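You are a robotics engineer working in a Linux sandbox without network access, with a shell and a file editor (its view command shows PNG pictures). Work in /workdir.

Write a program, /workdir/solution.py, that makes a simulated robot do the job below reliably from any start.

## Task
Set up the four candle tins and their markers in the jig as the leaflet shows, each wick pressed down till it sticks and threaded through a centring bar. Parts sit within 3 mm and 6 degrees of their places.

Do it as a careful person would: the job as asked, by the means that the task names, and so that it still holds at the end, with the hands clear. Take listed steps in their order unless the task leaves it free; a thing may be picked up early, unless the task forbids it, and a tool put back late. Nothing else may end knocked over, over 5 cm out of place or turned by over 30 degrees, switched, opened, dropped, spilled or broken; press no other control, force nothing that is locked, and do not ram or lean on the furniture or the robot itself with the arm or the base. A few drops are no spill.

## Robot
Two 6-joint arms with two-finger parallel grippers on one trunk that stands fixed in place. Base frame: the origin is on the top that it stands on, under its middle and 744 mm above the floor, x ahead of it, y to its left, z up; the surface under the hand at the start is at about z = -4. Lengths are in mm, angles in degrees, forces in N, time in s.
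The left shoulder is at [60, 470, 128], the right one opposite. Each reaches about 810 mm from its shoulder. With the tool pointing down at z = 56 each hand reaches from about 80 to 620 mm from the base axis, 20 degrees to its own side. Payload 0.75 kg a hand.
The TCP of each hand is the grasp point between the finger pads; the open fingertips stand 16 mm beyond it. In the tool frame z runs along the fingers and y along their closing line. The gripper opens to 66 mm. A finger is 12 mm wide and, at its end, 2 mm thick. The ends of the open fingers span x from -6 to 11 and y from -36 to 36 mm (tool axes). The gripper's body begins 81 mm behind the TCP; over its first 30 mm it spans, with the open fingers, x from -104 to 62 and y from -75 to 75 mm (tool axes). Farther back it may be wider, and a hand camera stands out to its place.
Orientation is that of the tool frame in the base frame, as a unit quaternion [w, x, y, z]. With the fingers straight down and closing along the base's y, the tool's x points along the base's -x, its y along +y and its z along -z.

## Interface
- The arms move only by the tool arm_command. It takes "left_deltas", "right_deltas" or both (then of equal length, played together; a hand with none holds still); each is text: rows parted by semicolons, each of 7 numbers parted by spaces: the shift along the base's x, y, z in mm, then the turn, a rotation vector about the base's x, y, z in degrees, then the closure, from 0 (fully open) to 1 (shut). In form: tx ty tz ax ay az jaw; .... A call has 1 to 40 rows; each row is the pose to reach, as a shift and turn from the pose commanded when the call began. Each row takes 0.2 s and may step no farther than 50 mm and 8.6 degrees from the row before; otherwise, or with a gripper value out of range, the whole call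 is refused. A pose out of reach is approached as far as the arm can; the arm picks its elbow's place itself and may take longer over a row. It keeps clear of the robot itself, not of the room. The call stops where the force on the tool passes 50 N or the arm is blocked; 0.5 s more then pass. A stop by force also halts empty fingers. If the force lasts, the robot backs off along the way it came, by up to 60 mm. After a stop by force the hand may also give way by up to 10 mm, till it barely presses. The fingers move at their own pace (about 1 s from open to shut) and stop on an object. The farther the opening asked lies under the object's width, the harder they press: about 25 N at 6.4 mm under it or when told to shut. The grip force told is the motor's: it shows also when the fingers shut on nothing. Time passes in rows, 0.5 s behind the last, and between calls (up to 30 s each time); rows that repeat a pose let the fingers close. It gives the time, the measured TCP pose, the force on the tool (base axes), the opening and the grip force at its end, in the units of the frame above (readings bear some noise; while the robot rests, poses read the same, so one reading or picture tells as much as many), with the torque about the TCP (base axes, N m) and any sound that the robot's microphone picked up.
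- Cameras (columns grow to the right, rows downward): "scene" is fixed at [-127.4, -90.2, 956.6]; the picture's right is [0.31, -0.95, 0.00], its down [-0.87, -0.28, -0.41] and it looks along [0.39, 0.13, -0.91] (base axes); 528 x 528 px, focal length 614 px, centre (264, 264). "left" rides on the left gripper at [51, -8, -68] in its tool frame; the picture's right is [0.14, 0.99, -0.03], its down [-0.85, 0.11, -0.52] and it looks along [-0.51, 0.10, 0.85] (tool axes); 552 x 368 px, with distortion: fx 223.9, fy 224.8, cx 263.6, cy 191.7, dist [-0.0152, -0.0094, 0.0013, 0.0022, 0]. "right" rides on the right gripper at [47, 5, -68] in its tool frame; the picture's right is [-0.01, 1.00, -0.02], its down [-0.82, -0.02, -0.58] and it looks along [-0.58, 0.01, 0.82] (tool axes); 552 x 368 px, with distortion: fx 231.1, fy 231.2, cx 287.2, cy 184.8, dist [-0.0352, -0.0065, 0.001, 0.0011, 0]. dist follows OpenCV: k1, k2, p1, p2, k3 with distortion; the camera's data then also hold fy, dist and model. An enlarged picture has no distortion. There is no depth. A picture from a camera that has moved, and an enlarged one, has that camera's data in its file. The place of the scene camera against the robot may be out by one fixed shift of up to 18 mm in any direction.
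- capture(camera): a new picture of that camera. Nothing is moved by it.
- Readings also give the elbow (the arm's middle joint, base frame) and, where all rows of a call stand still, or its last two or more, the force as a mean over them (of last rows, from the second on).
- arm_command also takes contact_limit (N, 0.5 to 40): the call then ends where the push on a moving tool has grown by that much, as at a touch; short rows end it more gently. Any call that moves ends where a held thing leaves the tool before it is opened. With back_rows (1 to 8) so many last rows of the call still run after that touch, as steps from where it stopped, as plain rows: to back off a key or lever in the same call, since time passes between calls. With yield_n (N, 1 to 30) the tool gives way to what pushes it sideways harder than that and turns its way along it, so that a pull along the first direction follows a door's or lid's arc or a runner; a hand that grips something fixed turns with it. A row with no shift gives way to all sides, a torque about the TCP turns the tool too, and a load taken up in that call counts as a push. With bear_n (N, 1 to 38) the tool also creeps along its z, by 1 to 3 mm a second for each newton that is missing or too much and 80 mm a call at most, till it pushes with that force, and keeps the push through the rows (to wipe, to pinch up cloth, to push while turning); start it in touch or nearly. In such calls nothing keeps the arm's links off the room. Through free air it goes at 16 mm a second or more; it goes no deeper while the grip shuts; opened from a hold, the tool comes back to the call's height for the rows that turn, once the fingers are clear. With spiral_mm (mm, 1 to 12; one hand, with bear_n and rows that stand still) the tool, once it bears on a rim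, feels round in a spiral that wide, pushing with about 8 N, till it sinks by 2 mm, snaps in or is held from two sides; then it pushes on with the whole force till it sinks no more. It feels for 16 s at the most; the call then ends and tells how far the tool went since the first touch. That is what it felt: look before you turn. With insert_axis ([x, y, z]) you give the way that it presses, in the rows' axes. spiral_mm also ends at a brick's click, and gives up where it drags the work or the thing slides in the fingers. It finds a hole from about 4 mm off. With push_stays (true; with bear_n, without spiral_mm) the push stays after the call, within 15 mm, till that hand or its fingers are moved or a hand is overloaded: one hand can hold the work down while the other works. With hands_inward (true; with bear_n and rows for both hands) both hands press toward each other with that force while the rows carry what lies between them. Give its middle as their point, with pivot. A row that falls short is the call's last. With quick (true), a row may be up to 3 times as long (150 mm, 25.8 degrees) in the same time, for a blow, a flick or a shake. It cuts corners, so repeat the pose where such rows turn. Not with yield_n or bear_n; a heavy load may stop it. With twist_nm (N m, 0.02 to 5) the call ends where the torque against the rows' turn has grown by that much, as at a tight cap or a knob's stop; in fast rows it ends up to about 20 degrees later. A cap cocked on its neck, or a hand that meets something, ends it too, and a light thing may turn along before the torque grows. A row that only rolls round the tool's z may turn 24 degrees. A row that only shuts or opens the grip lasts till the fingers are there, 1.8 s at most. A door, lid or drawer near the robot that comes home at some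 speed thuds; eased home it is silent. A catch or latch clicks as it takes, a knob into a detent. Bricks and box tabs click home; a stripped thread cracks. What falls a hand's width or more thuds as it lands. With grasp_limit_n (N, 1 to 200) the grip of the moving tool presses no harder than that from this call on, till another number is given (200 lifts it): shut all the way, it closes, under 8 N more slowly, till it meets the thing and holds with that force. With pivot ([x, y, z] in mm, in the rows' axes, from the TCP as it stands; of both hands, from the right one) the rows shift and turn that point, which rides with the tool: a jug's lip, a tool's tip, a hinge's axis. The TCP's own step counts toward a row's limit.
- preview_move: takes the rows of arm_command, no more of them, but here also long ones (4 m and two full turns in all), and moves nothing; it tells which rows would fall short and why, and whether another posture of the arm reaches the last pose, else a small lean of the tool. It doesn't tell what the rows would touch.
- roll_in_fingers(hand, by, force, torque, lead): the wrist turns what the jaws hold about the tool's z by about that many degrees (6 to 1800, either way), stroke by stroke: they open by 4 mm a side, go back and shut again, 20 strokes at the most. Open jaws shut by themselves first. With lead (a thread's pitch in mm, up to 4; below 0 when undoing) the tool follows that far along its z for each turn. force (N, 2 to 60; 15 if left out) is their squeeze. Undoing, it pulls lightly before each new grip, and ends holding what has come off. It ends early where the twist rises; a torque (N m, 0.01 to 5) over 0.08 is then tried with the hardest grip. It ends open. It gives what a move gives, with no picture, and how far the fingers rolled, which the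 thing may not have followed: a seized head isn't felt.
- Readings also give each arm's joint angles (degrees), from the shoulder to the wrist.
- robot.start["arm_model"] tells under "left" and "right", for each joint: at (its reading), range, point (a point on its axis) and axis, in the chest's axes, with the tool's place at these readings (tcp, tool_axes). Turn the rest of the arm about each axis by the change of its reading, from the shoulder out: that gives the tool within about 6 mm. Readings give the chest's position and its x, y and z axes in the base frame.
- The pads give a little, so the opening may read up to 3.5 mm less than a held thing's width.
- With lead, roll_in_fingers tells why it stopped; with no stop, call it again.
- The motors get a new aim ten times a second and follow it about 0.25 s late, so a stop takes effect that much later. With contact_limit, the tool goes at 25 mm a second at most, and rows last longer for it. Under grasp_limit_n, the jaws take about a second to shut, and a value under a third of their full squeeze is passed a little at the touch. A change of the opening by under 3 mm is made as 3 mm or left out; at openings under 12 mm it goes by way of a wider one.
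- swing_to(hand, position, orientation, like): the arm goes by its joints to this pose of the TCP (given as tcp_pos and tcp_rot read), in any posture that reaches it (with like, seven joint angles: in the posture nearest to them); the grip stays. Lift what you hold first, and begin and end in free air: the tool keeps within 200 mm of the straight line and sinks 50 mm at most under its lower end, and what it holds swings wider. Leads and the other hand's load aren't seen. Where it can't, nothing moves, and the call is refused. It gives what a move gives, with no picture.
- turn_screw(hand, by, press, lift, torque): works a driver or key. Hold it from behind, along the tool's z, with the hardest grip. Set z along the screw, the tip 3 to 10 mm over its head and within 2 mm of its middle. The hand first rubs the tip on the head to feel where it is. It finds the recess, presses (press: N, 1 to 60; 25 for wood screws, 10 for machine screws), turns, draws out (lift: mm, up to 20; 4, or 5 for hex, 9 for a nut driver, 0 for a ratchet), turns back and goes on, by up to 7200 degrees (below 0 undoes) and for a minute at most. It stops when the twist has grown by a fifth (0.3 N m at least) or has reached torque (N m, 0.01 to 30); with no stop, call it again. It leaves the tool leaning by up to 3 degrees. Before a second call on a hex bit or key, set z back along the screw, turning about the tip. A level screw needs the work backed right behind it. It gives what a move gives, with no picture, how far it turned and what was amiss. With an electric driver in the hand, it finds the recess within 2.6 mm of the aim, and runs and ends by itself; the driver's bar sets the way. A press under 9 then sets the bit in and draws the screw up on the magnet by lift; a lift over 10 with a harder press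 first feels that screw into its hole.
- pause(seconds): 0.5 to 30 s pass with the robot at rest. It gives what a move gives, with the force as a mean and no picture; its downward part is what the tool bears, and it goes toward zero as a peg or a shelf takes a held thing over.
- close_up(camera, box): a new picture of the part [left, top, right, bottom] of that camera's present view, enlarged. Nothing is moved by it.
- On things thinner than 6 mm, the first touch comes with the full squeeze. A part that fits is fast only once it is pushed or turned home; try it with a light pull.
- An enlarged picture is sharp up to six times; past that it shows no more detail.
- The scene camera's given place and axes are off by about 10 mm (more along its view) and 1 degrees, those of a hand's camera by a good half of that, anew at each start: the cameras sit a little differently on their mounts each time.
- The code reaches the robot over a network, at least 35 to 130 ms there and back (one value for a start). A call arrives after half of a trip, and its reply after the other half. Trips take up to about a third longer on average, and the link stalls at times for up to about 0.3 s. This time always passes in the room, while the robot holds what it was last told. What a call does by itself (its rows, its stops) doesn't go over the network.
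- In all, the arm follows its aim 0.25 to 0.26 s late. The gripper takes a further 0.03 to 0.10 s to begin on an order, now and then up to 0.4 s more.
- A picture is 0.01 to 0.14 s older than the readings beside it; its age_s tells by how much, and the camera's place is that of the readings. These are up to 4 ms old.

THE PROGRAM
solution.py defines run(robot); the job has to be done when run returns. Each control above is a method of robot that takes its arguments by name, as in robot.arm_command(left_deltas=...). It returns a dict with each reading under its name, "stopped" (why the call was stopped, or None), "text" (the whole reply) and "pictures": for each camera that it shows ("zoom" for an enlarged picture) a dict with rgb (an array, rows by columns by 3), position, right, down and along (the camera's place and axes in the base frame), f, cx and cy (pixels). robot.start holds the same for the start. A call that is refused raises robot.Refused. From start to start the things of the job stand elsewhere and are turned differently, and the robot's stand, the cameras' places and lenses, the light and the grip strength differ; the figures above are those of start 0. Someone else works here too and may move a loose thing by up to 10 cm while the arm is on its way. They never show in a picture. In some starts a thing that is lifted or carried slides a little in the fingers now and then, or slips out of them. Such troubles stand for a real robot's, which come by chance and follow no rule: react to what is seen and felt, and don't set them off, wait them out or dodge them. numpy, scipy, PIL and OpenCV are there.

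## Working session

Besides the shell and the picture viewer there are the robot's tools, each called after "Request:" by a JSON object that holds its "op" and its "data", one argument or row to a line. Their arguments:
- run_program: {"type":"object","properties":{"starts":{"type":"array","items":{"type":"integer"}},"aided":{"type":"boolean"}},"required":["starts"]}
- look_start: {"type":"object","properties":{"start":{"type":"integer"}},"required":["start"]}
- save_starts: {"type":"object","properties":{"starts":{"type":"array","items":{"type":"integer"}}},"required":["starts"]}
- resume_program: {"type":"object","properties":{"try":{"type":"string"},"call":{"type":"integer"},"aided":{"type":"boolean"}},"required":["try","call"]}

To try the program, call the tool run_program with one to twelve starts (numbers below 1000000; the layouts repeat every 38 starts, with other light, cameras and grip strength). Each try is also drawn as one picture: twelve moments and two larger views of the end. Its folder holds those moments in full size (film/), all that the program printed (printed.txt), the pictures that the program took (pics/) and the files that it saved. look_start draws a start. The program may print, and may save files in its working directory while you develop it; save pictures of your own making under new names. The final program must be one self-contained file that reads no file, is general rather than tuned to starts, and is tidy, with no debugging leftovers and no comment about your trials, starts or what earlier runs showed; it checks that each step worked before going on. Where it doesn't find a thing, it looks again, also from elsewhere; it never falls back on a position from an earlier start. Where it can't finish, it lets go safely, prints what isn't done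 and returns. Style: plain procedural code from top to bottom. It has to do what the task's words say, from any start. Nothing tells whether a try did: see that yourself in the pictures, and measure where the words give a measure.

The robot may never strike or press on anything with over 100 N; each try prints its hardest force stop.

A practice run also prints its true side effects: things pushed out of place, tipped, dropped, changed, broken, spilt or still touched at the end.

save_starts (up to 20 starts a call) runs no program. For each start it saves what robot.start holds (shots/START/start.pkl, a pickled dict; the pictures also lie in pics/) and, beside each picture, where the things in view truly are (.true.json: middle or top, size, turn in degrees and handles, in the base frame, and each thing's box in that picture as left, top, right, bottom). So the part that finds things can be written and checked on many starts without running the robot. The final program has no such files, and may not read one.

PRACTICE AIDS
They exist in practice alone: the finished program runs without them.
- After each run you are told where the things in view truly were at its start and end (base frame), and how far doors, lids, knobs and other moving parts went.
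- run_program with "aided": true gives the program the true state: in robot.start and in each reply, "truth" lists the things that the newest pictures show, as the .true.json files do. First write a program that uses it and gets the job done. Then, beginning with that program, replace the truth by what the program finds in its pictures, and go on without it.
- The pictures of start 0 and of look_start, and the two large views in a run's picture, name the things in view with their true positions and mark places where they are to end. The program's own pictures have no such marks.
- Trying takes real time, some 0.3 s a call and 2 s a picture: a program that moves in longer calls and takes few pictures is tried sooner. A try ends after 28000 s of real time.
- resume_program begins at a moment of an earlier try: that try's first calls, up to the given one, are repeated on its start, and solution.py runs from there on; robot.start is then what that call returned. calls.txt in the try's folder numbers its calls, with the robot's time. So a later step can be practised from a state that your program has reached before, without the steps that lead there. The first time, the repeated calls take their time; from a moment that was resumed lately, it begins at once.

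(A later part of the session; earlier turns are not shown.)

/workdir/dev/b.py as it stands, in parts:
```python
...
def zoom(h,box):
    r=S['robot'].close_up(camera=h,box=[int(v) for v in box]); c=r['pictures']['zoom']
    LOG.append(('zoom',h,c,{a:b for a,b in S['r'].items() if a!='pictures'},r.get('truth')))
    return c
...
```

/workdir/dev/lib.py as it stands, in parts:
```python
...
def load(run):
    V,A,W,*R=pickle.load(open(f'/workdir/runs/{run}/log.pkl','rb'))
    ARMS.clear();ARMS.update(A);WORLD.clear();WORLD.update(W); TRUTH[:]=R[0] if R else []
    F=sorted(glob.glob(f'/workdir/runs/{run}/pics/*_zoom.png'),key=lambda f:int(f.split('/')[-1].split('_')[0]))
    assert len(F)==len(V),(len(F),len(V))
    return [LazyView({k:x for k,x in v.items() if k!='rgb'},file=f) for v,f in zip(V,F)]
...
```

```bash
cd /workdir && cat src/70_calib.py src/75_find.py
```

```text
# ---------------------------------------------------------------- finding the jig, and calibrating on it

def jig_corners():
    return carry(WORLD["jig"], np.c_[JIG_HALF * [[1, 1], [-1, 1], [-1, -1], [1, -1]], np.zeros(4)] * WORLD["scale"])


def from_above(view, image, frame, half, step):
    """The image as it would look from straight above the frame's x-y plane, and where it is known."""
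    x, y = np.meshgrid(np.arange(-half, half + 1, step), np.arange(-half, half + 1, step))
    points = carry(frame, np.c_[x.ravel(), y.ravel(), 0 * x.ravel()])
    pixels = project(view, points)
    return sample(image, pixels).reshape(x.shape), (inside(view, pixels) & ~screened(view, points)).reshape(x.shape)


def best_rectangle(plan, frame, step, half_size, yaws):
    """The pose of the rectangle that is highest in the plan just inside its border and lowest just outside."""
    count = int(norm(half_size + 12) / step)
    grid = np.stack(np.meshgrid(*[np.arange(-count, count + 1) * step] * 2), -1)
    results = []
    for yaw in yaws:
        beyond = (abs(grid @ turn("z", yaw)[:2, :2]) - half_size).max(-1)
        inner, outer = (beyond > -18) & (beyond <= 0), (beyond > 0) & (beyond < 12)
        scores = cv2.filter2D(np.float32(plan), -1, np.float32(inner / inner.sum() - outer / outer.sum()),
                              borderType=cv2.BORDER_CONSTANT)
        _, score, _, place = cv2.minMaxLoc(scores)
        results.append((score, frame @ shift(*(np.array(place) - len(plan) // 2) * step) @ turn("z", yaw)))
    return max(results, key=lambda result: result[0])


def spot_jig(view, guess, half, yaws):
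    """The jig's pose in one view, sought round a guess, or None."""
    red, green, blue = np.moveaxis(cv2.GaussianBlur(view["rgb"], (0, 0), 1), -1, 0)
    plan, known = from_above(view, 2.5 * red - green - blue, guess, half, 3)
    if known.sum() < 2000:
        return None
    low, high = np.percentile(plan[known], (20, 96))
    plan = np.clip((plan - low) / (high - low + 1) * 4 - 2, -1, 1) * known
    _, pose = best_rectangle(plan, guess, 3, JIG_HALF * WORLD["scale"], yaws)
    fits = [fit("jig", pose @ turn("z", flip), [view], (14, 9, 6, 3, 2, 1, 1))
            for flip in ((0, 180) if np.ptp(yaws) > 90 else (0,))]
    pose, share = max(fits, key=lambda result: result[1])
    return pose if share > 0.66 else None


def find_jig():
    for pitch, sweep in ((14, 0), (0, 0), (26, 0), (14, 25), (14, -25), (32, 15)):
        for hand in HANDS:
            yaw = (62 + sweep) * SIDE[hand]
            travel(hand, shift(*ARMS[hand]["shoulder"][:2], 280) @ turn("z", yaw) @ shift(x=440) @ pointing(0, pitch))
            middle = shift(300, 40, WORLD["table"] + JIG_HEIGHT)
            WORLD["jig"] = spot_jig(shoot(hand, middle[:3, 3], 300), middle, 330, np.arange(0, 180, 4))
            park(hand)
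            if WORLD["jig"] is not None:
                return True
    return False


def calibration_poses(hand):
    """Tool poses that look at the jig, each as unlike the earlier ones as it can be."""
    low, high = [-130, -35, -20, -0.3, -0.3, 200], [130, 25, 20, 0.0, 0.3, 340]
    yaw, pitch, roll, up, side, distance = np.random.default_rng(0).uniform(low, high, (6000, 6)).T
    centre = WORLD["jig"][:3, 3]
    target = ARMS[hand]["mount"][:3, 3] + unit(np.c_[up, side, np.ones(len(up))]) * distance[:, None]
    tools = shift(*centre) @ pointing(heading(centre - ARMS[hand]["shoulder"]) + yaw, pitch, roll) @ shift(*-target.T)
    wrists = carry(tools, [0, 0, -150])
    tools = tools[(joint_margin(joints_for(hand, tools)) > 3) & (tools[:, 2, 3] > 125)
                  & (abs(tools[:, 0, 3] - 275) < 145) & (abs(wrists[:, 0] - 285) < 135)]
    joints = joints_for(hand, tools)
    joints = (joints - joints.mean(0)) / joints.std(0)
    chosen = [norm(joints, axis=1).argmin()]
    while len(chosen) < 28:
        chosen.append(norm(joints[:, None] - joints[chosen], axis=2).min(1).argmax())
    first = sorted(chosen[1:CALIBRATION_VIEWS], key=lambda index: joints[index, 5])
    return tools[chosen[:1] + first + chosen[CALIBRATION_VIEWS:]]


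CALIBRATION_VIEWS = 14
# How far the joints' zeros, the camera on its mount and the arm's foot may be off.
ARM_ERRORS = np.array([1.2, 0.7, 0.7, 3, 2, 3, 6, 6, 9, 0.5, 0.5, 0.5, 4, 4, 1.5, 0.6, 0.6])


def calibration_misses(values, sightings, jig):
    """Takes on the values for jig, scale and arms, and tells how well the sightings then agree."""
    WORLD.update(jig=jig @ shift(*values[:3]) @ turn("z", values[3]), scale=1 + values[4] / 100)
    misses = [values[5:]]
    for hand, errors in zip(HANDS, values[5:].reshape(2, -1) * ARM_ERRORS):
        arm = ARMS[hand]
        arm.update(offsets=errors[:6], lens_error=to_pose(errors[6:12]),
                   base=shift(*arm["shoulder"]) @ to_pose(np.r_[errors[12:], 0]))
        joints, mounts, seen = map(np.array, zip(*sightings[hand]))
        seen[:, :3, 3] *= WORLD["scale"]
        miss = inv(WORLD["jig"]) @ tool_pose(hand, joints) @ mounts @ arm["lens_error"] @ seen
        miss = np.c_[miss[:, :3, 3], Rotation.from_matrix(miss[:, :3, :3]).as_rotvec(degrees=True)]
        misses.append((miss / [0.2, 0.2, 0.2, 0.07, 0.07, 0.03]).ravel())
    return np.concatenate(misses)


def calibrate():
    """Looks at the jig from many sides to learn the arms' true geometry and the kit's scale."""
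    jig = shift(*WORLD["jig"][:2, 3], WORLD["table"] + JIG_HEIGHT) @ turn("z", heading(WORLD["jig"][:3, 0]))
    WORLD["jig"] = jig
    sightings = {hand: [] for hand in HANDS}
    for hand in HANDS:
        for tool in calibration_poses(hand):
            if len(sightings[hand]) < CALIBRATION_VIEWS and travel(hand, tool):
                view = shoot(hand, jig_corners(), 25)
                pose = spot_jig(view, WORLD["jig"], 210, np.arange(-9, 10, 3))
                if pose is not None:
                    WORLD["jig"] = pose
                    seen = inv(view["pose"]) @ pose
                    seen[:3, 3] /= WORLD["scale"]
                    sightings[hand].append((view["joints"], view["mount"], seen))
        park(hand)
        WORLD["jig"] = jig
        if len(sightings[hand]) < 8:
            return False
    values = least_squares(calibration_misses, np.zeros(39), method="lm", args=(sightings, jig)).x
    values = least_squares(calibration_misses, values, loss="cauchy", f_scale=3, x_scale="jac", args=(sightings, jig)).x
    misses = calibration_misses(values, sightings, jig)
    WORLD["table"] = WORLD["jig"][2, 3] - JIG_HEIGHT * WORLD["scale"]
    return np.percentile(abs(misses), 80) < 3


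# ---------------------------------------------------------------- finding the things on the table

# For each sort of part: how many there are, the weights of log red, green and blue in which it stands out
# from what lies round it, and its width and length. The last word of a sort is its kind.
SORTS = {
    "gold tin": (2, (0.7, 0, -0.7), 56, 56),
    "black tin": (2, (0.7, -1.8, 0.5), 56, 56),
    "purple marker": (1, (0.3, -1, 0.7), 22, 30),
    "yellow marker": (1, (0, 0.8, -0.8), 22, 30),
    "bar": (4, (1.4, -1.55, 0), 20, 72),
    "wick": (4, (0.8, 0.5, -0.4), 3, 76),
}
# How far a rough match may be off, along and about the thing's own axes.
LEEWAY = {"tin": (4, 4, 4, 10, 10, 0.1), "marker": (4, 4, 4, 12, 12, 0.1), "wick": (4, 4, 4, 6, 6, 0.1),
          "bar": (4, 4, 4, 14, 7, 7), "board": (10, 10, 1, 0.3, 0.3, 4), "leaflet": (10, 10, 1, 0.3, 0.3, 3)}
GOOD_SHARE = 0.55


def things(*sorts):
    return [thing for thing in WORLD["things"] if thing["sort"] in sorts or thing["kind"] in sorts]


def forget(thing):
    WORLD["things"] = [other for other in WORLD["things"] if other is not thing]


def sort_of(kind, pose, views):
    """Tells tins, and markers, apart by their colour."""
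    if kind not in ("tin", "marker"):
        return kind
    points = carry(pose, lathe((20, 10), (12, 0), (20, -10)) if kind == "tin" else lathe((6, 12), (6, 0)))
    colours = np.concatenate([sample(view["rgb"], project(view, points))[
        inside(view, project(view, points)) & ~screened(view, points)] for view in views] + [[(1, 1, 1)]])
    red, green, blue = np.log(np.maximum(colours.mean(0) - 20, 1))
    if kind == "tin":
        return "gold tin" if red - blue > 0.62 else "black tin"
    return "purple marker" if blue > green else "yellow marker" if green - blue > 0.4 else None


def is_free(kind, pose):
    """Whether a thing could be there without being in another."""
    solids = [(TABLE, shift(z=WORLD["table"]))] + standing_solids("board", "leaflet", kind)
    return gaps(thing_solids(kind, pose[None]), solids)[0] > -6 and all(
        norm((other["pose"] - pose)[:3, 3]) > 8 for other in things(kind))


def note(kind, pose, share, views):
    """Adds a thing that has been found to the world, if the find is sound."""
    sort = sort_of(kind, pose, views)
    if share < GOOD_SHARE or sort is None or not is_free(kind, pose):
        return None
    WORLD["things"].append(dict(kind=kind, sort=sort, pose=pose))
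    return WORLD["things"][-1]


def sweep(kind, count, views, places, yaws, heights, cell, step):
    """Seeks upright things of a kind in square cells round the places, till there are so many."""
    if len(things(kind)) < count:
        steps = np.arange(-cell / 2, cell / 2, step)
        poses = (shift(*places.T, WORLD["table"])[:, None] @ turn("z", yaws)).reshape(-1, 4, 4)
        for pose in rough_matches(kind, views, poses, shift(*box(steps, steps, heights).T), step)[:40]:
            if len(things(kind)) < count and all(norm((other["pose"] - pose)[:3, 3]) > 4 * step for other in things(kind)):
                note(kind, *track(kind, pose, views, LEEWAY[kind], standing_solids("jig", "leaflet", "tin")), views)


def attitudes(kind):
    """Orientations spread over all the ways in which a part may lie."""
    if kind == "bar":
        poses = [turn("z", yaw) @ turn("y", pitch) @ turn("x", roll) for yaw in range(0, 180, 12)
                 for pitch in (-26, -13, 0, 13, 26) for roll in (-90, -25, 0, 25, 90, 180)]
        return np.r_[poses, turn("z", np.arange(0, 360, 20)) @ turn("y", 90)]
    step = {"tin": 18, "marker": 22.5, "wick": 10}[kind]
    return np.concatenate([turn("z", np.linspace(0, 360, int(360 / step * np.sin(np.radians(tilt))) + 1, False)) @ turn("y", tilt)
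                           for tilt in np.arange(0, 121 if kind == "wick" else 181, step)])


def identify(kind, place, views):
    """Seeks a part near a place, whichever way it lies, and notes it."""
    screens = standing_solids("jig", "leaflet", "board", "bar", "marker")
    views = [view for view in views if inside(view, project(view, place), 15) and not screened(view, place[None])[0]]
    views = sorted(views, key=lambda view: norm(view["pose"][:3, 3] - place) / view["f"])[:5]
    if len(views) < 2:
        return None
    moves = box(*[np.arange(-32, 33, 4)] * 3)
    spread = norm(moves / {"bar": (22, 15, 15), "wick": (11, 11, 34)}.get(kind, 17), axis=1)
    rough = rough_matches(kind, views, shift(*place) @ attitudes(kind), shift(*moves[spread < 1].T), 4)[:12]
    for _ in range(2):
        finds = [track(kind, pose, views, LEEWAY[kind], screens) for pose in rough]
        # A tin's bottom looks much like its rim, so it has to match clearly better to count as upside down.
        pose, share = max(finds, key=lambda find: agreement(kind, find[0], shift([0]), views, 0.8, screens)[0]
                          - 14 * len(views) * (kind == "tin" and find[0][2, 2] < -0.5))
        twins = pose @ turn("x", np.array([90, 180, 270] if kind == "bar" else [180, 180]))
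        rough = [pose, pose, *rough_matches(kind, views, twins, shift(*moves[spread < 1].T / 2), 3)]
    return note(kind, pose, share, views)


def contrast(view, sort):
    """How much each pixel stands out in the way that this sort of part does, from 0 to 1; nan where it can't tell."""
    _, weights, width, _ = SORTS[sort]
    image = cv2.GaussianBlur(np.log(view["rgb"] + 5) @ np.float32(weights), (0, 0), 1)
    size = int((1.5 * width + 5) * view["f"] / (1.2 * view["pose"][2, 3])) + 3
    image = cv2.morphologyEx(image, cv2.MORPH_TOPHAT, np.ones((size, size), np.uint8))
    image = np.clip(cv2.dilate(image - np.median(image), None) / 0.4, 0, 1)
    image[covered(view, fixed_solids()[1:3] + standing_solids("leaflet"))] = np.nan
    return image


def hunt(sort, views, middle, radius):
    """Seeks the missing parts of a sort wherever the views agree on their colour. Gives the places that failed."""
    count, _, width, length = SORTS[sort]
    steps = np.array([3, 3, 4] if sort == "wick" else [5, 5, 5])
    low = np.r_[np.maximum(middle[:2] - radius, (-80, -540)), WORLD["table"] + 3]
    high = np.r_[np.minimum(middle[:2] + radius, (660, 560)), WORLD["table"] + 80]
    places = np.stack(np.meshgrid(*map(np.arange, low, high, steps), indexing="ij"), -1)
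    total, seen = np.zeros((2,) + places.shape[:3], np.float32)
    for view in views:
        pixels = project(view, places)
        shown = inside(view, pixels)
        values = sample(np.log(contrast(view, sort) + 0.1), pixels[shown])
        total[shown] += np.nan_to_num(values)
        seen[shown] += np.isfinite(values)
    votes = np.maximum(np.exp((total - 1) / (seen + 0.5)) - 0.25, 0) * (seen > 1)
    votes = np.maximum(votes - 1.5 * gaussian_filter(votes, (0.9 * width + 6) / steps * [1, 1, 0]), 0)
    known, failed = standing_solids(*LEEWAY, "jig") + fixed_solids()[1:], []
    while len(things(sort)) < count and len(failed) < 5:
        for body, pose in known:
            near = (votes > 0) & (norm(places - carry(pose, body["middle"]), axis=-1) < body["radius"] + 8)
            votes[near] *= beyond(body, carry(inv(pose), places[near])).max(1) > (1 if body["radius"] > 100 else 6)
        blurred = gaussian_filter(votes, np.array([length / 4, length / 4, width / 5 + 2]) / steps, mode="constant")
        if blurred.max() <= 0:
            break
        place = places[np.unravel_index(blurred.argmax(), votes.shape)]
        found = identify(sort.split()[-1], place, views)
        known = thing_solids(found["kind"], found["pose"]) if found else []
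        if not found:
            votes[norm(places - place, axis=-1) < length / 2] = 0
            failed.append(place)
    return failed


def recognise(views):
    """Finds in the views whatever is still missing, and takes a closer look where that is needed."""
    sweep("leaflet", 1, views, np.array([(500, 50)]), np.arange(-18, 19, 3), 0, 340, 10)
    sweep("board", 2, views, np.array([(320, 310), (320, -220)]), np.arange(0, 180, 5), BOARD_HEIGHT * WORLD["scale"], 340, 10)
    cells = box(np.arange(30, 600, 60), np.arange(-450, 520, 60), 0)[:, :2]
    sweep("tin", 4, views, cells, np.zeros(1), np.array([21, 39]) * WORLD["scale"], 60, 4)
    sweep("wick", 4, views, cells, np.zeros(1), np.array([38, 54]) * WORLD["scale"], 60, 3)
    for sort, (count, *_) in SORTS.items():
        if len(things(sort)) < count:
            hunt(sort, views, np.zeros(3), 700)
```

```bash
cd /workdir && cat build.sh dev/ed.py dev/lib.py dev/hooks0.py dev/exp3.py dev/t_rec.py; ls dev runs; cat dev/exp2.py
```

```text
#!/bin/sh
cd /workdir; cat src/*.py "$@" > solution.py; python3 -c "import ast;ast.parse(open('solution.py').read())"; wc -l solution.py
import glob
def sub(a,b,count=1):
    hits=[p for p in glob.glob('/workdir/src/*.py') if a in open(p).read()]
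    assert len(hits)==1,(a,hits); s=open(hits[0]).read(); assert count==0 or s.count(a)==count,(a,s.count(a)); open(hits[0],'w').write(s.replace(a,b))
def fn(name,text):
    import re
    for p in glob.glob('/workdir/src/*.py'):
        s=open(p).read(); m=re.search(r'^def %s\(.*?(?=^\S|\Z)'%name,s,re.S|re.M)
        if m: open(p,'w').write(s[:m.start()]+(text.strip('\n')+'\n\n\n' if text else '')+s[m.end():]); return
    raise KeyError(name)
import sys,glob,pickle,time,json,os
sys.path.insert(0,'/workdir/dev')
from plot import *
for _f in sorted(glob.glob('/workdir/src/*.py')): exec(compile(open(_f).read(),_f,'exec'))
np.set_printoptions(precision=2,suppress=True,linewidth=200)
class LazyView(dict):
    def __missing__(self,k):
        if k=='rgb': self[k]=np.float32(cv2.imread(self['file'])[...,::-1]); return self[k]
        raise KeyError(k)
TRUTH=[]
def load(run):
    V,A,W,*R=pickle.load(open(f'/workdir/runs/{run}/log.pkl','rb'))
    ARMS.clear();ARMS.update(A);WORLD.clear();WORLD.update(W); TRUTH[:]=R[0] if R else []
    F=sorted(glob.glob(f'/workdir/runs/{run}/pics/*_zoom.png'),key=lambda f:int(f.split('/')[-1].split('_')[0]))
    assert len(F)==len(V),(len(F),len(V))
    return [LazyView({k:x for k,x in v.items() if k!='rgb'},file=f) for v,f in zip(V,F)]
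def bgr(v,g=1): return np.uint8(255*(v['rgb'][...,::-1]/255)**g).copy()
def dots(im,v,P,col=(0,255,255),z=1):
    for u in project(v,np.reshape(P,(-1,3))):
        if abs(u).max()<3000: cv2.circle(im,tuple(np.int32(((u+.5)*z-.5)*16)),10,col,-1,cv2.LINE_AA,4)
def rect(v,T,a,b,ra,rb,k,tick=10,g=.6,off=(0,0,0)):
    A,B=np.meshgrid(np.arange(ra[0],ra[1],1/k),np.arange(rb[1],rb[0],-1/k)); P=A[...,None]*np.array(a)+B[...,None]*np.array(b)+off
    im=sample(bgr(v,g),project(v,carry(T,P.reshape(-1,3)))).reshape(A.shape+(3,)).copy(); o=im.copy()
    for x in np.arange(np.ceil(ra[0]/tick)*tick,ra[1],tick):
        u=int(round((x-ra[0])*k)); cv2.line(o,(u,0),(u,9999),(0,255,255)); [cv2.putText(i,f'{x:g}',(u-8,10),0,.35,(255,0,0)) for i in(im,o)]
    for y in np.arange(np.ceil(rb[0]/tick)*tick,rb[1],tick):
        u=int(round((rb[1]-y)*k)); cv2.line(o,(0,u),(9999,u),(0,255,255)); [cv2.putText(i,f'{y:g}',(0,u+3),0,.35,(255,0,0)) for i in(im,o)]
    return cv2.addWeighted(im,.75,o,.25,0)
RUNS=['009_start17','009_start13']+[f'010_start{n}' for n in (1,2,4,5,7,10,11,20,23,25)]
def truths():
    T=list({(x['name'],tuple(x['centre'])):dict(x) for t in TRUTH if t for x in t}.values())
    j=[x for x in T if x['name']=='wicking jig'][0]; off=WORLD['jig'][:3,3]-j['centre']-[0,0,15*WORLD['scale']]
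    for x in T: x['p']=x['centre']+off; x['kind']=x['name'].split()[-1]
    return T
def poses():
    O={}
    for k in (0,1): O.update(pickle.load(open(f'/workdir/dev/poses{k}.pkl','rb')))
    return O
def overlay(v,kind,P,half=None,size=400,g=.7,screens=()):
    p,n,off,px=match_edges(kind,P,v,.8,screens); half=half or dict(tin=40,marker=22,wick=42,bar=42).get(kind,200)
    c=project(v,P[:3,3]); h=half*v['f']/carry(inv(v['pose']),P[:3,3])[2]; k=size/2/h
    im=cv2.warpAffine(bgr(v,g),np.array([[k,0,size/2-k*c[0]],[0,k,size/2-k*c[1]]]),(size,size),flags=cv2.INTER_CUBIC)
    for u,o in zip(project(v,carry(P,p)),off): cv2.circle(im,tuple(np.int32(((u-c)*k+size/2)*16)),20,(0,255,0) if abs(o)<.55 else (255,0,255),-1,cv2.LINE_AA,4)
    return im
import pickle, time
np.set_printoptions(precision=2,suppress=True,linewidth=200)
_F=open('log.txt','w'); _T0=time.time()
def log(*a): print(f'[{time.time()-_T0:.0f}]',*a,file=_F,flush=True)
VIEWS=[]; TAG=['']; TRUTH=[]
_shoot=shoot
def shoot(*a,**k):
    v=_shoot(*a,**k); v['n']=len(VIEWS); VIEWS.append(dict({k:x for k,x in v.items() if k not in('rgb','solids')},tag=TAG[0])); return v
def dump():
    pickle.dump((VIEWS,ARMS,{k:v for k,v in WORLD.items() if k!='robot' and isinstance(k,str)},TRUTH),open('log.pkl','wb'))
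_tr=take_readings
def take_readings(r):
    _tr(r)
    x=[l for l in r['text'].split('\n') if not l.startswith(('left_','right_','chest','clock','left joints','right joints'))]
    if x: log('REPLY',r.get('clock'),x)
_travel=travel
def travel(h,t,*a,**k):
    t0=time.time(); r=_travel(h,t,*a,**k); e=norm(tool_pose(h)[:3,3]-t[:3,3])
    if not r or e>6: log('TRAVEL',h,r,e,joints_for(h,t),ARMS[h]['joints'])
    return r
def spy(robot):
    cu=robot.close_up
    def f(**k):
        r=cu(**k); TRUTH.append(r.get('truth')); return r
    robot.close_up=f
def run(robot):
    spy(robot); wake(robot)
    try:
        for h in HANDS: park(h)
        ok=find_jig(), calibrate(); print(ok); log('cal',ok)
        TAG[0]='leaflet'
        for h in HANDS:
            travel(h,shift(230,-170*SIDE[h],260)@pointing(28*SIDE[h],20)); shoot(h,np.array([560,25,120.]),260); park(h)
        for x,y in ((150,130),(420,130),(420,360),(150,360),(150,-110),(420,-110),(420,-330),(150,-330)):
            TAG[0]=f'tile {x} {y}'; n=len(look_round(np.array([x,y,20.]),150,3,320)); log(TAG[0],n)
        T={(x['name'],tuple(x['centre'])):x for t in TRUTH for x in t}
        for x in sorted(T.values(),key=lambda x:x['centre'][1]):
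            if x['name'].split()[-1] in('tin','marker','wick','bar'):
                TAG[0]=('close',x['name'],x['centre']); n=len(look_round(np.array(x['centre']),65,3)); log(TAG[0],n)
    finally: dump()
exec(open('dev/lib.py').read())
O=poses(); _note=note; N=[]
def note(kind,pose,share,views):
    r=_note(kind,pose,share,views); c=carry(pose,[96.5,0,132] if kind=='leaflet' else [0,0,-9*(kind=='board')])
    X=[x for x in T if x['kind']==kind]; x=min(X,key=lambda x:norm(x['p']-c)) if X else None
    good=x is None or norm(x['p']-c)<8 and abs(angle_between(pose[:3,2],np.array([0,0,1]))-x.get('tilt',0))<8
    if r: N.append(f"{kind[0] if kind!='board' else 'B'}{share*100:.0f}"+('' if good and (x is None or r['sort'].split()[0] in x['name']) else '!!FALSE'))
    elif share>.42 or good: N.append(f"({kind[0]}{share*100:.0f}{'+' if good else ''})")
    else: N.append('.')
    return r
for r in RUNS[int(sys.argv[1])::2]:
    V=load(r); T=truths(); t0=time.time(); vs=[v for v in V if v['tag'][:4]=='tile']; N.clear()
    WORLD['things']=[dict(kind='jig',sort='jig',pose=WORLD['jig'])]
    recognise(vs); print(r[4:],len(WORLD['things']),round(time.time()-t0),*N,flush=True)
dev:
b.py
base0.py
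cal1.py
cal2.py
cal3.py
cal4.py
cal_005_start0.pkl
cal_005_start10.pkl
cal_005_start9.pkl
colours.pkl
ed.py
exp1.py
exp2.py
exp3.py
fr1.py
hooks0.py
kin0.py
lib.py
plot.py
poses0.pkl
poses1.pkl
sub.py
t_feat.py
t_ident.py
t_rec.py
t_seed.py
tmp_travel.py
truth26.pkl
vis0.py

runs:
003_start0
004_start1
005_start0
005_start10
005_start9
006_start0
006_start9
007_start0
007_start1
008_start9
009_start13
009_start17
010_start1
010_start10
010_start11
010_start2
010_start20
010_start23
010_start25
010_start4
010_start5
010_start7
def settle(h,G,tol=.6):
    for i in range(8):
        e=tool_pose(h)[:3,3]-G[:3,3]
        if norm(e*[1,1,.6])<tol: break
        follow(h,[joints_for(h,G)])
    log('settle',i,e)
def run(robot):
    wake(robot)
    ac=robot.arm_command
    for h in HANDS: park(h)
    T=robot.capture(camera='scene')['truth']+robot.start['truth']
    find_jig(); calibrate(); s=WORLD['scale']; J=WORLD['jig']
    off=J[:3,3]-[x for x in T if x['name']=='wicking jig'][0]['centre']; off[2]=0
    def tr(name): return [x for x in T if x['name']==name]
    def show(h,name,cen,size,yaws):
        o=OTHER[h]; TAG[0]=name
        travel(o,shift(250,-150*SIDE[o],150)@pointing(80*SIDE[o],55))
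        for yaw,pitch in yaws:
            travel(h,shift(280,-20*SIDE[h],150)@pointing(yaw*SIDE[h],pitch))
            for c in (o,h):
                shoot(c,carry(tool_pose(h),cen),size); VIEWS[-1]['other']=tool_pose(h)
        park(o)
    def pick(h,top,yaw,depth,w):
        G=shift(*top)@pointing(yaw)@shift(-3.5,0,depth-16)
        travel(h,shift(z=110)@G); set_grip(h,w); glide(h,shift(z=depth+8)@G,25); settle(h,shift(z=depth+5)@G,1); glide(h,G); settle(h,G)
        set_grip(h,0); log('width',ARMS[h]['width']); g=inv(tool_pose(h))@shift(*top)@turn('z',yaw); glide(h,shift(z=120)@G,25); log('width',ARMS[h]['width']); return g
    def where(h,name,p):
        t=[x for x in robot.capture(camera=h)['truth'] if name in x['name']]
        if t:
            x=min(t,key=lambda x:norm(x['centre']+off-p)); log('  truth',name,carry(inv(J),x['centre']+off)/s,x['yaw'],x['tilt'])
    def place(h,g,top,yaw,name,steps):
        G=J@shift(*np.array(top)*s); G=shift(*G[:3,3])@turn('z',yaw)@inv(g)
        travel(h,shift(z=80)@G); glide(h,shift(z=steps[0]+3)@G); settle(h,shift(z=steps[0])@G); TAG[0]='place'
        shoot(h,G[:3,3]-[0,0,30],50); shoot(OTHER[h],G[:3,3]-[0,0,30],50)
        for z in steps[1:]:
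            glide(h,shift(z=z)@G,6,learn=False); log(name,z,tool_pose(h)[:3,3]-G[:3,3])
        where(h,name,G[:3,3]); return G
    def leave(h,G,w,name):
        set_grip(h,w); glide(h,shift(z=80)@G); where(h,name,G[:3,3]); shoot(OTHER[h],G[:3,3]-[0,0,30],50); park(h); set_grip(h,66)
    z=WORLD['table']; h='left'
    x=max(tr('gold candle tin'),key=lambda x:x['centre'][0])
    g=pick(h,[*(x['centre']+off)[:2],z+60*s],0,16,66); show(h,'tin',[3,0,22],35,[(80,0),(80,40)])
    G=place(h,g,[-70,-45,42-12],-60,'tin',[15,11,8,5,2,0,-2,-4]); leave(h,G,66,'tin')
    x=tr('yellow scent marker')[0]
    g=pick(h,[*(x['centre']+off)[:2],z+37*s],0,14,45); show(h,'marker',[3,0,20],24,[(80,0),(80,40)])
    G=place(h,g,[88,-45,26],-60,'marker',[15,11,8,5,2,0,-2,-4]); leave(h,G,40,'marker')
    h='right'; x=min(tr('tabbed wick'),key=lambda x:x['centre'][0])
    g=pick(h,[*(x['centre']+off)[:2],z+91*s],70,14,25); show(h,'wick',[3,0,40],44,[(80,0),(80,40)])
    G=place(h,g,[-70,-45,76-10.5],70,'wick',[10,6,3,0,-2,-4])
    for F in (0,3,6,10,15,20):
        q=ARMS[h]['joints']; tq=np.degrees(levers(q,carry(links(q)[-1],[3.5,0,16])))@[0,0,-1]/1000
        aim=aim_for(h,q,np.clip(tq/.03,-1,1))+SAG*tq*F
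        send(h,[aim]*5); r=robot.pause(seconds=.5); log('press',F,tool_pose(h)[:3,3]-G[:3,3],[l for l in r['text'].split('\n') if not l.startswith(('left','chest'))][3:5]); where(h,'wick',G[:3,3])
        glide(h,shift(z=6)@G,4); log('lift',tool_pose(h)[:3,3]-G[:3,3]); where(h,'tin',G[:3,3]); where(h,'wick',G[:3,3]); glide(h,shift(z=-1)@G,3,learn=False)
    leave(h,G,25,'wick')
    x=min(tr('centring bar'),key=lambda x:x['centre'][0]); yaw=(x['yaw']+30)%180-30
    g=pick(h,[*(x['centre']+off)[:2],z+16*s],yaw,8,35); show(h,'bar',[3,0,16],28,[(-10,0),(80,0),(80,60)])
    G=place(h,g,[-70,-45,40],heading(J[:3,0]),'bar',[40,35,32,28,20,12,6,3,0,-2,-4]); leave(h,G,30,'bar')
    # small steps
    rng=np.random.default_rng(0)
    for d in (.15,.3,.6,1.2,2.4):
        G=shift(280,-60,150)@pointing(60); travel(h,G); o=[]
        for k in range(14):
            a=ARMS[h]['aim'].copy(); a[4]+=d/3.5 if k else 2; p=tool_pose(h)[:3,3]; send(h,[a]); o.append((turn('z',-62)[:3,:3]@(tool_pose(h)[:3,3]-p)))
        log('step',d,np.mean(o[2:],0),np.std(o[2:],0))
    dump()
```

View /workdir/start0/pics/000_scene.png

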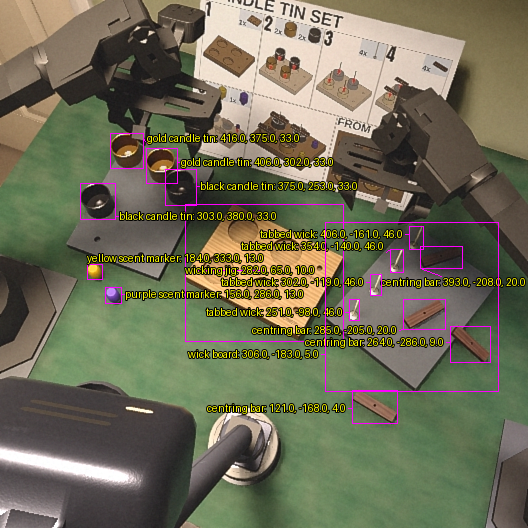

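```bash
cd /workdir && ls runs/008_start9 runs/010_start1 | head -30; cut -c1-170 runs/008_start9/log.txt | head -110; tail -5 runs/010_start1/log.txt | cut -c1-200; grep -n "cal\|tile" runs/010_start1/log.txt | cut -c1-100; python3 -c "
import cv2,glob
print(cv2.imread(glob.glob('runs/010_start1/pics/*zoom.png')[0]).shape)"
```

```text
runs/008_start9:
calls.txt
film
film.png
log.pkl
log.txt
pics
printed.txt
solution.py

runs/010_start1:
calls.txt
film
film.png
log.pkl
log.txt
pics
printed.txt
solution.py
fit jig 0 0.96
fit jig 0 0.51
fit jig 1 0.98
fit jig 2 0.99
fit jig 3 1.0
fit jig 4 1.0
fit jig 5 0.96
fit jig 6 0.96
fit jig 7 1.0
fit jig 8 1.0
fit jig 9 0.96
fit jig 10 0.97
fit jig 11 0.93
fit jig 12 0.93
fit jig 13 0.96
fit jig 14 0.99
fit jig 15 0.94
fit jig 16 0.97
fit jig 17 0.96
fit jig 18 1.0
fit jig 19 0.9
fit jig 20 0.88
fit jig 21 0.97
fit jig 22 0.97
fit jig 23 0.94
fit jig 24 0.98
fit jig 25 0.94
fit jig 26 0.98
fit jig 27 0.94
fit jig 28 0.92
settle 3 [ 0.68 -0.61  0.01]
settle 3 [-0.16 -0.53  0.19]
width 52.5
width 52.5
settle 5 [-0.48 -0.05 -0.22]
tin 11 [-0.54 -0.82 12.74]
tin 8 [ 0.85 -0.51 10.32]
tin 5 [ 0.76 -0.34  9.94]
tin 2 [ 0.62 -0.2   9.59]
tin 0 [ 0.53 -0.02  9.43]
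tin -2 [0.46 0.03 9.24]
tin -4 [0.45 0.13 9.18]
  truth tin [-70.75 -45.75  18.38] -52.0 1
  truth tin [-69.96 -46.4    8.21] -53.0 0
settle 1 [ 0.54 -0.48 -0.12]
settle 7 [ 0.61 -0.44  1.07]
width 19.9
width 19.9
settle 2 [-0.27  0.22  0.24]
marker 11 [ 0.3  -1.14 10.64]
marker 8 [ 0.3  -1.12 10.51]
marker 5 [ 0.3  -1.2  10.52]
marker 2 [ 0.23 -1.02 10.49]
marker 0 [ 0.26 -1.07 10.51]
marker -2 [ 0.27 -0.95 10.52]
marker -4 [ 0.34 -1.02 10.44]
  truth marker [ 86.78 -46.61  18.38] 42.0 1
  truth marker [ 91.99 -17.94  10.24] 39.0 90
settle 1 [ 0.05 -0.28  0.84]
settle 7 [-0.22 -0.57 -0.23]
width 1.0
width 1.0
settle 2 [-0.28 -0.24  0.57]
wick 6 [0.68 0.25 5.84]
wick 3 [ 0.14 -0.16  2.74]
REPLY 242.4 ['heard: snap']
wick 0 [-0.03 -0.2   1.63]
wick -2 [-0.06 -0.29  1.61]
wick -4 [ 0.02 -0.22  1.53]
  truth wick [-69.31 -45.62  28.55] 100.0 0
press 0 [ 0.   -0.04  1.61] ['right_wrist_force: [0.7, 0.3, 5.9]', 'right_mean force: [0.33, 0.7, 6.41]']
  truth wick [-69.31 -45.62  28.55] 100.0 0
lift [0.28 0.07 6.88]
  truth tin [-69.31 -45.62  14.31] -54.0 0
  truth wick [-69.31 -45.62  34.65] 100.0 0
press 3 [-0.01 -0.02  1.56] ['right_wrist_force: [2.5, 6.5, 9.6]', 'right_mean force: [2.81, 6.87, 9.3]']
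  truth wick [-70.1  -44.97  28.55] 100.0 0
lift [-0.05  0.21  5.97]
  truth tin [-68.67 -44.83  13.29] -55.0 0
  truth wick [-68.67 -44.83  32.61] 100.0 0
press 6 [ 0.06 -0.02  1.47] ['right_wrist_force: [1.6, 5.5, 10.0]', 'right_mean force: [2.12, 5.16, 10.31]']
  truth wick [-69.31 -45.62  28.55] 100.0 0
lift [ 0.24 -0.03  6.64]
  truth tin [-69.31 -45.62  13.29] -55.0 0
  truth wick [-69.31 -45.62  33.63] 100.0 0
press 10 [-0.21  0.58  1.39] ['right_wrist_force: [1.4, 4.5, 13.0]', 'right_mean force: [1.7, 4.14, 13.39]']
  truth wick [-69.45 -44.19  28.55] 100.0 0
lift [-0.02  0.63  6.04]
  truth tin [-68.67 -44.83  13.29] -55.0 0
  truth wick [-68.67 -44.83  32.61] 100.0 0
press 15 [0.54 0.51 1.59] ['right_wrist_force: [0.4, 1.7, 15.1]', 'right_mean force: [0.37, 1.53, 15.09]']
  truth wick [-69.31 -45.62  28.55] 100.0 1
lift [0.44 0.4  5.41]
  truth tin [-69.31 -45.62  13.29] -55.0 1
  truth wick [-69.31 -45.62  33.63] 100.0 1
press 20 [0.6  0.44 1.38] ['right_wrist_force: [-2.3, -3.5, 16.2]', 'right_mean force: [-1.47, -3.92, 16.05]']
  truth wick [-69.31 -45.62  28.55] 100.0 1
lift [-0.03 -0.13  6.75]
  truth tin [-69.31 -45.62  15.33] -56.0 1
  truth wick [-69.31 -45.62  35.66] 100.0 1
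  truth wick [-69.96 -46.4   28.55] 100.0 0
settle 1 [0.74 0.47 0.4 ]
settle 5 [-0.39  0.2   0.02]
width 16.8
width 16.8
settle 4 [ 0.02  0.15 -0.3 ]
bar 35 [-0.01  0.07 34.79]
bar 32 [-0.21 -0.31 32.35]
bar 28 [-0.05 -0.42 26.61]
bar 20 [ 0.85  0.16 19.44]
[201] ('close', 'gold candle tin', [415.0, 349.0, 32.0]) 3
[207] ('close', 'purple scent marker', [199.0, 357.0, 13.0]) 3
[214] ('close', 'yellow scent marker', [151.0, 363.0, 13.0]) 3
[220] ('close', 'gold candle tin', [329.0, 452.0, 32.0]) 3
[227] ('close', 'black candle tin', [464.0, 471.0, 32.0]) 3
1:[72] cal (True, np.True_)
2:[85] tile 150 130 3
3:[92] tile 420 130 3
4:[99] tile 420 360 3
5:[105] tile 150 360 3
6:[113] tile 150 -110 3
7:[119] tile 420 -110 3
8:[126] tile 420 -330 3
9:[132] tile 150 -330 3
(372, 552, 3)
```

```bash
cd /workdir && python3 -c "
import pickle
T=pickle.load(open('dev/truth26.pkl','rb'))
print(type(T))
for k in (T if isinstance(T,dict) else range(len(T))):
    j=[x for x in T[k] if x['name']=='wicking jig'][0]; print(k,[round(c) for c in j['centre']],round(j['yaw']),end=' | ')
print(); print(T[0][0]); print(sorted({x['name'] for k in range(26) for x in T[k]}))
"; cat dev/plot.py; cat mont.py
```

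```text
<class 'dict'>
0 [282, 65, 10] -100 | 1 [275, 138, 10] -4 | 2 [296, 35, 8] -119 | 3 [290, 73, 5] 15 | 4 [205, 82, 6] -92 | 5 [363, 56, 7] -90 | 6 [385, -7, 8] -106 | 7 [398, 85, 8] -67 | 8 [218, 74, 5] -170 | 9 [261, 37, 14] 40 | 10 [216, 34, 8] 99 | 11 [364, 103, 12] -175 | 12 [351, -26, 13] -177 | 13 [323, 104, 13] 152 | 14 [354, -1, 9] 97 | 15 [249, 58, 4] -92 | 16 [265, 33, 7] -87 | 17 [290, 8, 10] 18 | 18 [313, 34, 10] -163 | 19 [206, 81, 8] 73 | 20 [350, 132, 6] 175 | 21 [335, 57, 12] 16 | 22 [219, 38, 7] -8 | 23 [321, -13, 11] -1 | 24 [344, 74, 8] 156 | 25 [243, 25, 11] -169 | 
{'name': 'wicking jig', 'centre': [282.0, 65.0, 10.0], 'size': [214.0, 158.0, 28.0], 'yaw': -100.0, 'tilt': 0, 'foot_top_z': [-4.0, 24.0], 'box': [91, -24, 264, 148]}
['black candle tin', 'centring bar', 'gold candle tin', 'purple scent marker', 'tabbed wick', 'tin board', 'wick board', 'wicking jig', 'wicking leaflet', 'yellow scent marker']
import numpy as np, cv2
COL=[(200,0,0),(0,0,220),(0,150,0),(0,160,200),(160,0,160),(0,0,0)]
def plot(series,w=500,h=260,title='',lines=False):
    im=np.full((h,w,3),255,np.uint8); X=np.concatenate([s[0] for s in series]);Y=np.concatenate([s[1] for s in series])
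    x0,x1,y0,y1=X.min(),X.max()+1e-9,Y.min(),Y.max()+1e-9
    f=lambda x,y:(int(40+(x-x0)/(x1-x0)*(w-50)),int(h-20-(y-y0)/(y1-y0)*(h-35)))
    for lo,hi,ax in((x0,x1,0),(y0,y1,1)):
        st=10**np.floor(np.log10((hi-lo)/2.5)); st*=1 if (hi-lo)/st<10 else 2 if (hi-lo)/st<18 else 5
        for v in np.arange(np.ceil(lo/st),hi/st)*st:
            a,b=(f(v,y0),f(v,y1)) if ax==0 else (f(x0,v),f(x1,v)); cv2.line(im,a,b,(220,220,220))
            cv2.putText(im,f'{v:g}',(a[0]-8,h-5) if ax==0 else (2,a[1]+4),0,.35,(0,0,0))
    for k,(x,y) in enumerate(series):
        P=[f(a,b) for a,b in zip(x,y)]
        for p in P: cv2.circle(im,p,2,COL[k%6],-1)
        if lines: cv2.polylines(im,[np.int32(P)],False,COL[k%6])
    cv2.putText(im,title,(50,12),0,.45,(0,0,0)); return im
def grid(ims,cols,out='/tmp/m.png'):
    ims=list(ims); ims+=[ims[0]*0]*(-len(ims)%cols)
    cv2.imwrite(out,np.vstack([np.hstack(ims[i:i+cols]) for i in range(0,len(ims),cols)]))
import sys
from PIL import Image, ImageDraw
def mont(files,out,cols=3,scale=1.0,label=True):
    ims=[Image.open(f).convert('RGB') for f in files]
    w=max(i.width for i in ims); h=max(i.height for i in ims)
    w=int(w*scale);h=int(h*scale)
    rows=(len(ims)+cols-1)//cols
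    M=Image.new('RGB',(w*cols,h*rows))
    for k,i in enumerate(ims):
        if scale!=1: i=i.resize((int(i.width*scale),int(i.height*scale)),Image.LANCZOS)
        if label:
            d=ImageDraw.Draw(i); t='/'.join(files[k].split('/')[-3:]).replace('pics/','').replace('.png','')
            d.rectangle((0,0,6*len(t)+4,12),fill=(0,0,0)); d.text((2,0),t,fill=(255,255,0))
        M.paste(i,(w*(k%cols),h*(k//cols)))
    M.save(out)
if __name__=='__main__':
    mont(sys.argv[3:],'/tmp/m.png',int(sys.argv[1]),float(sys.argv[2]))
```

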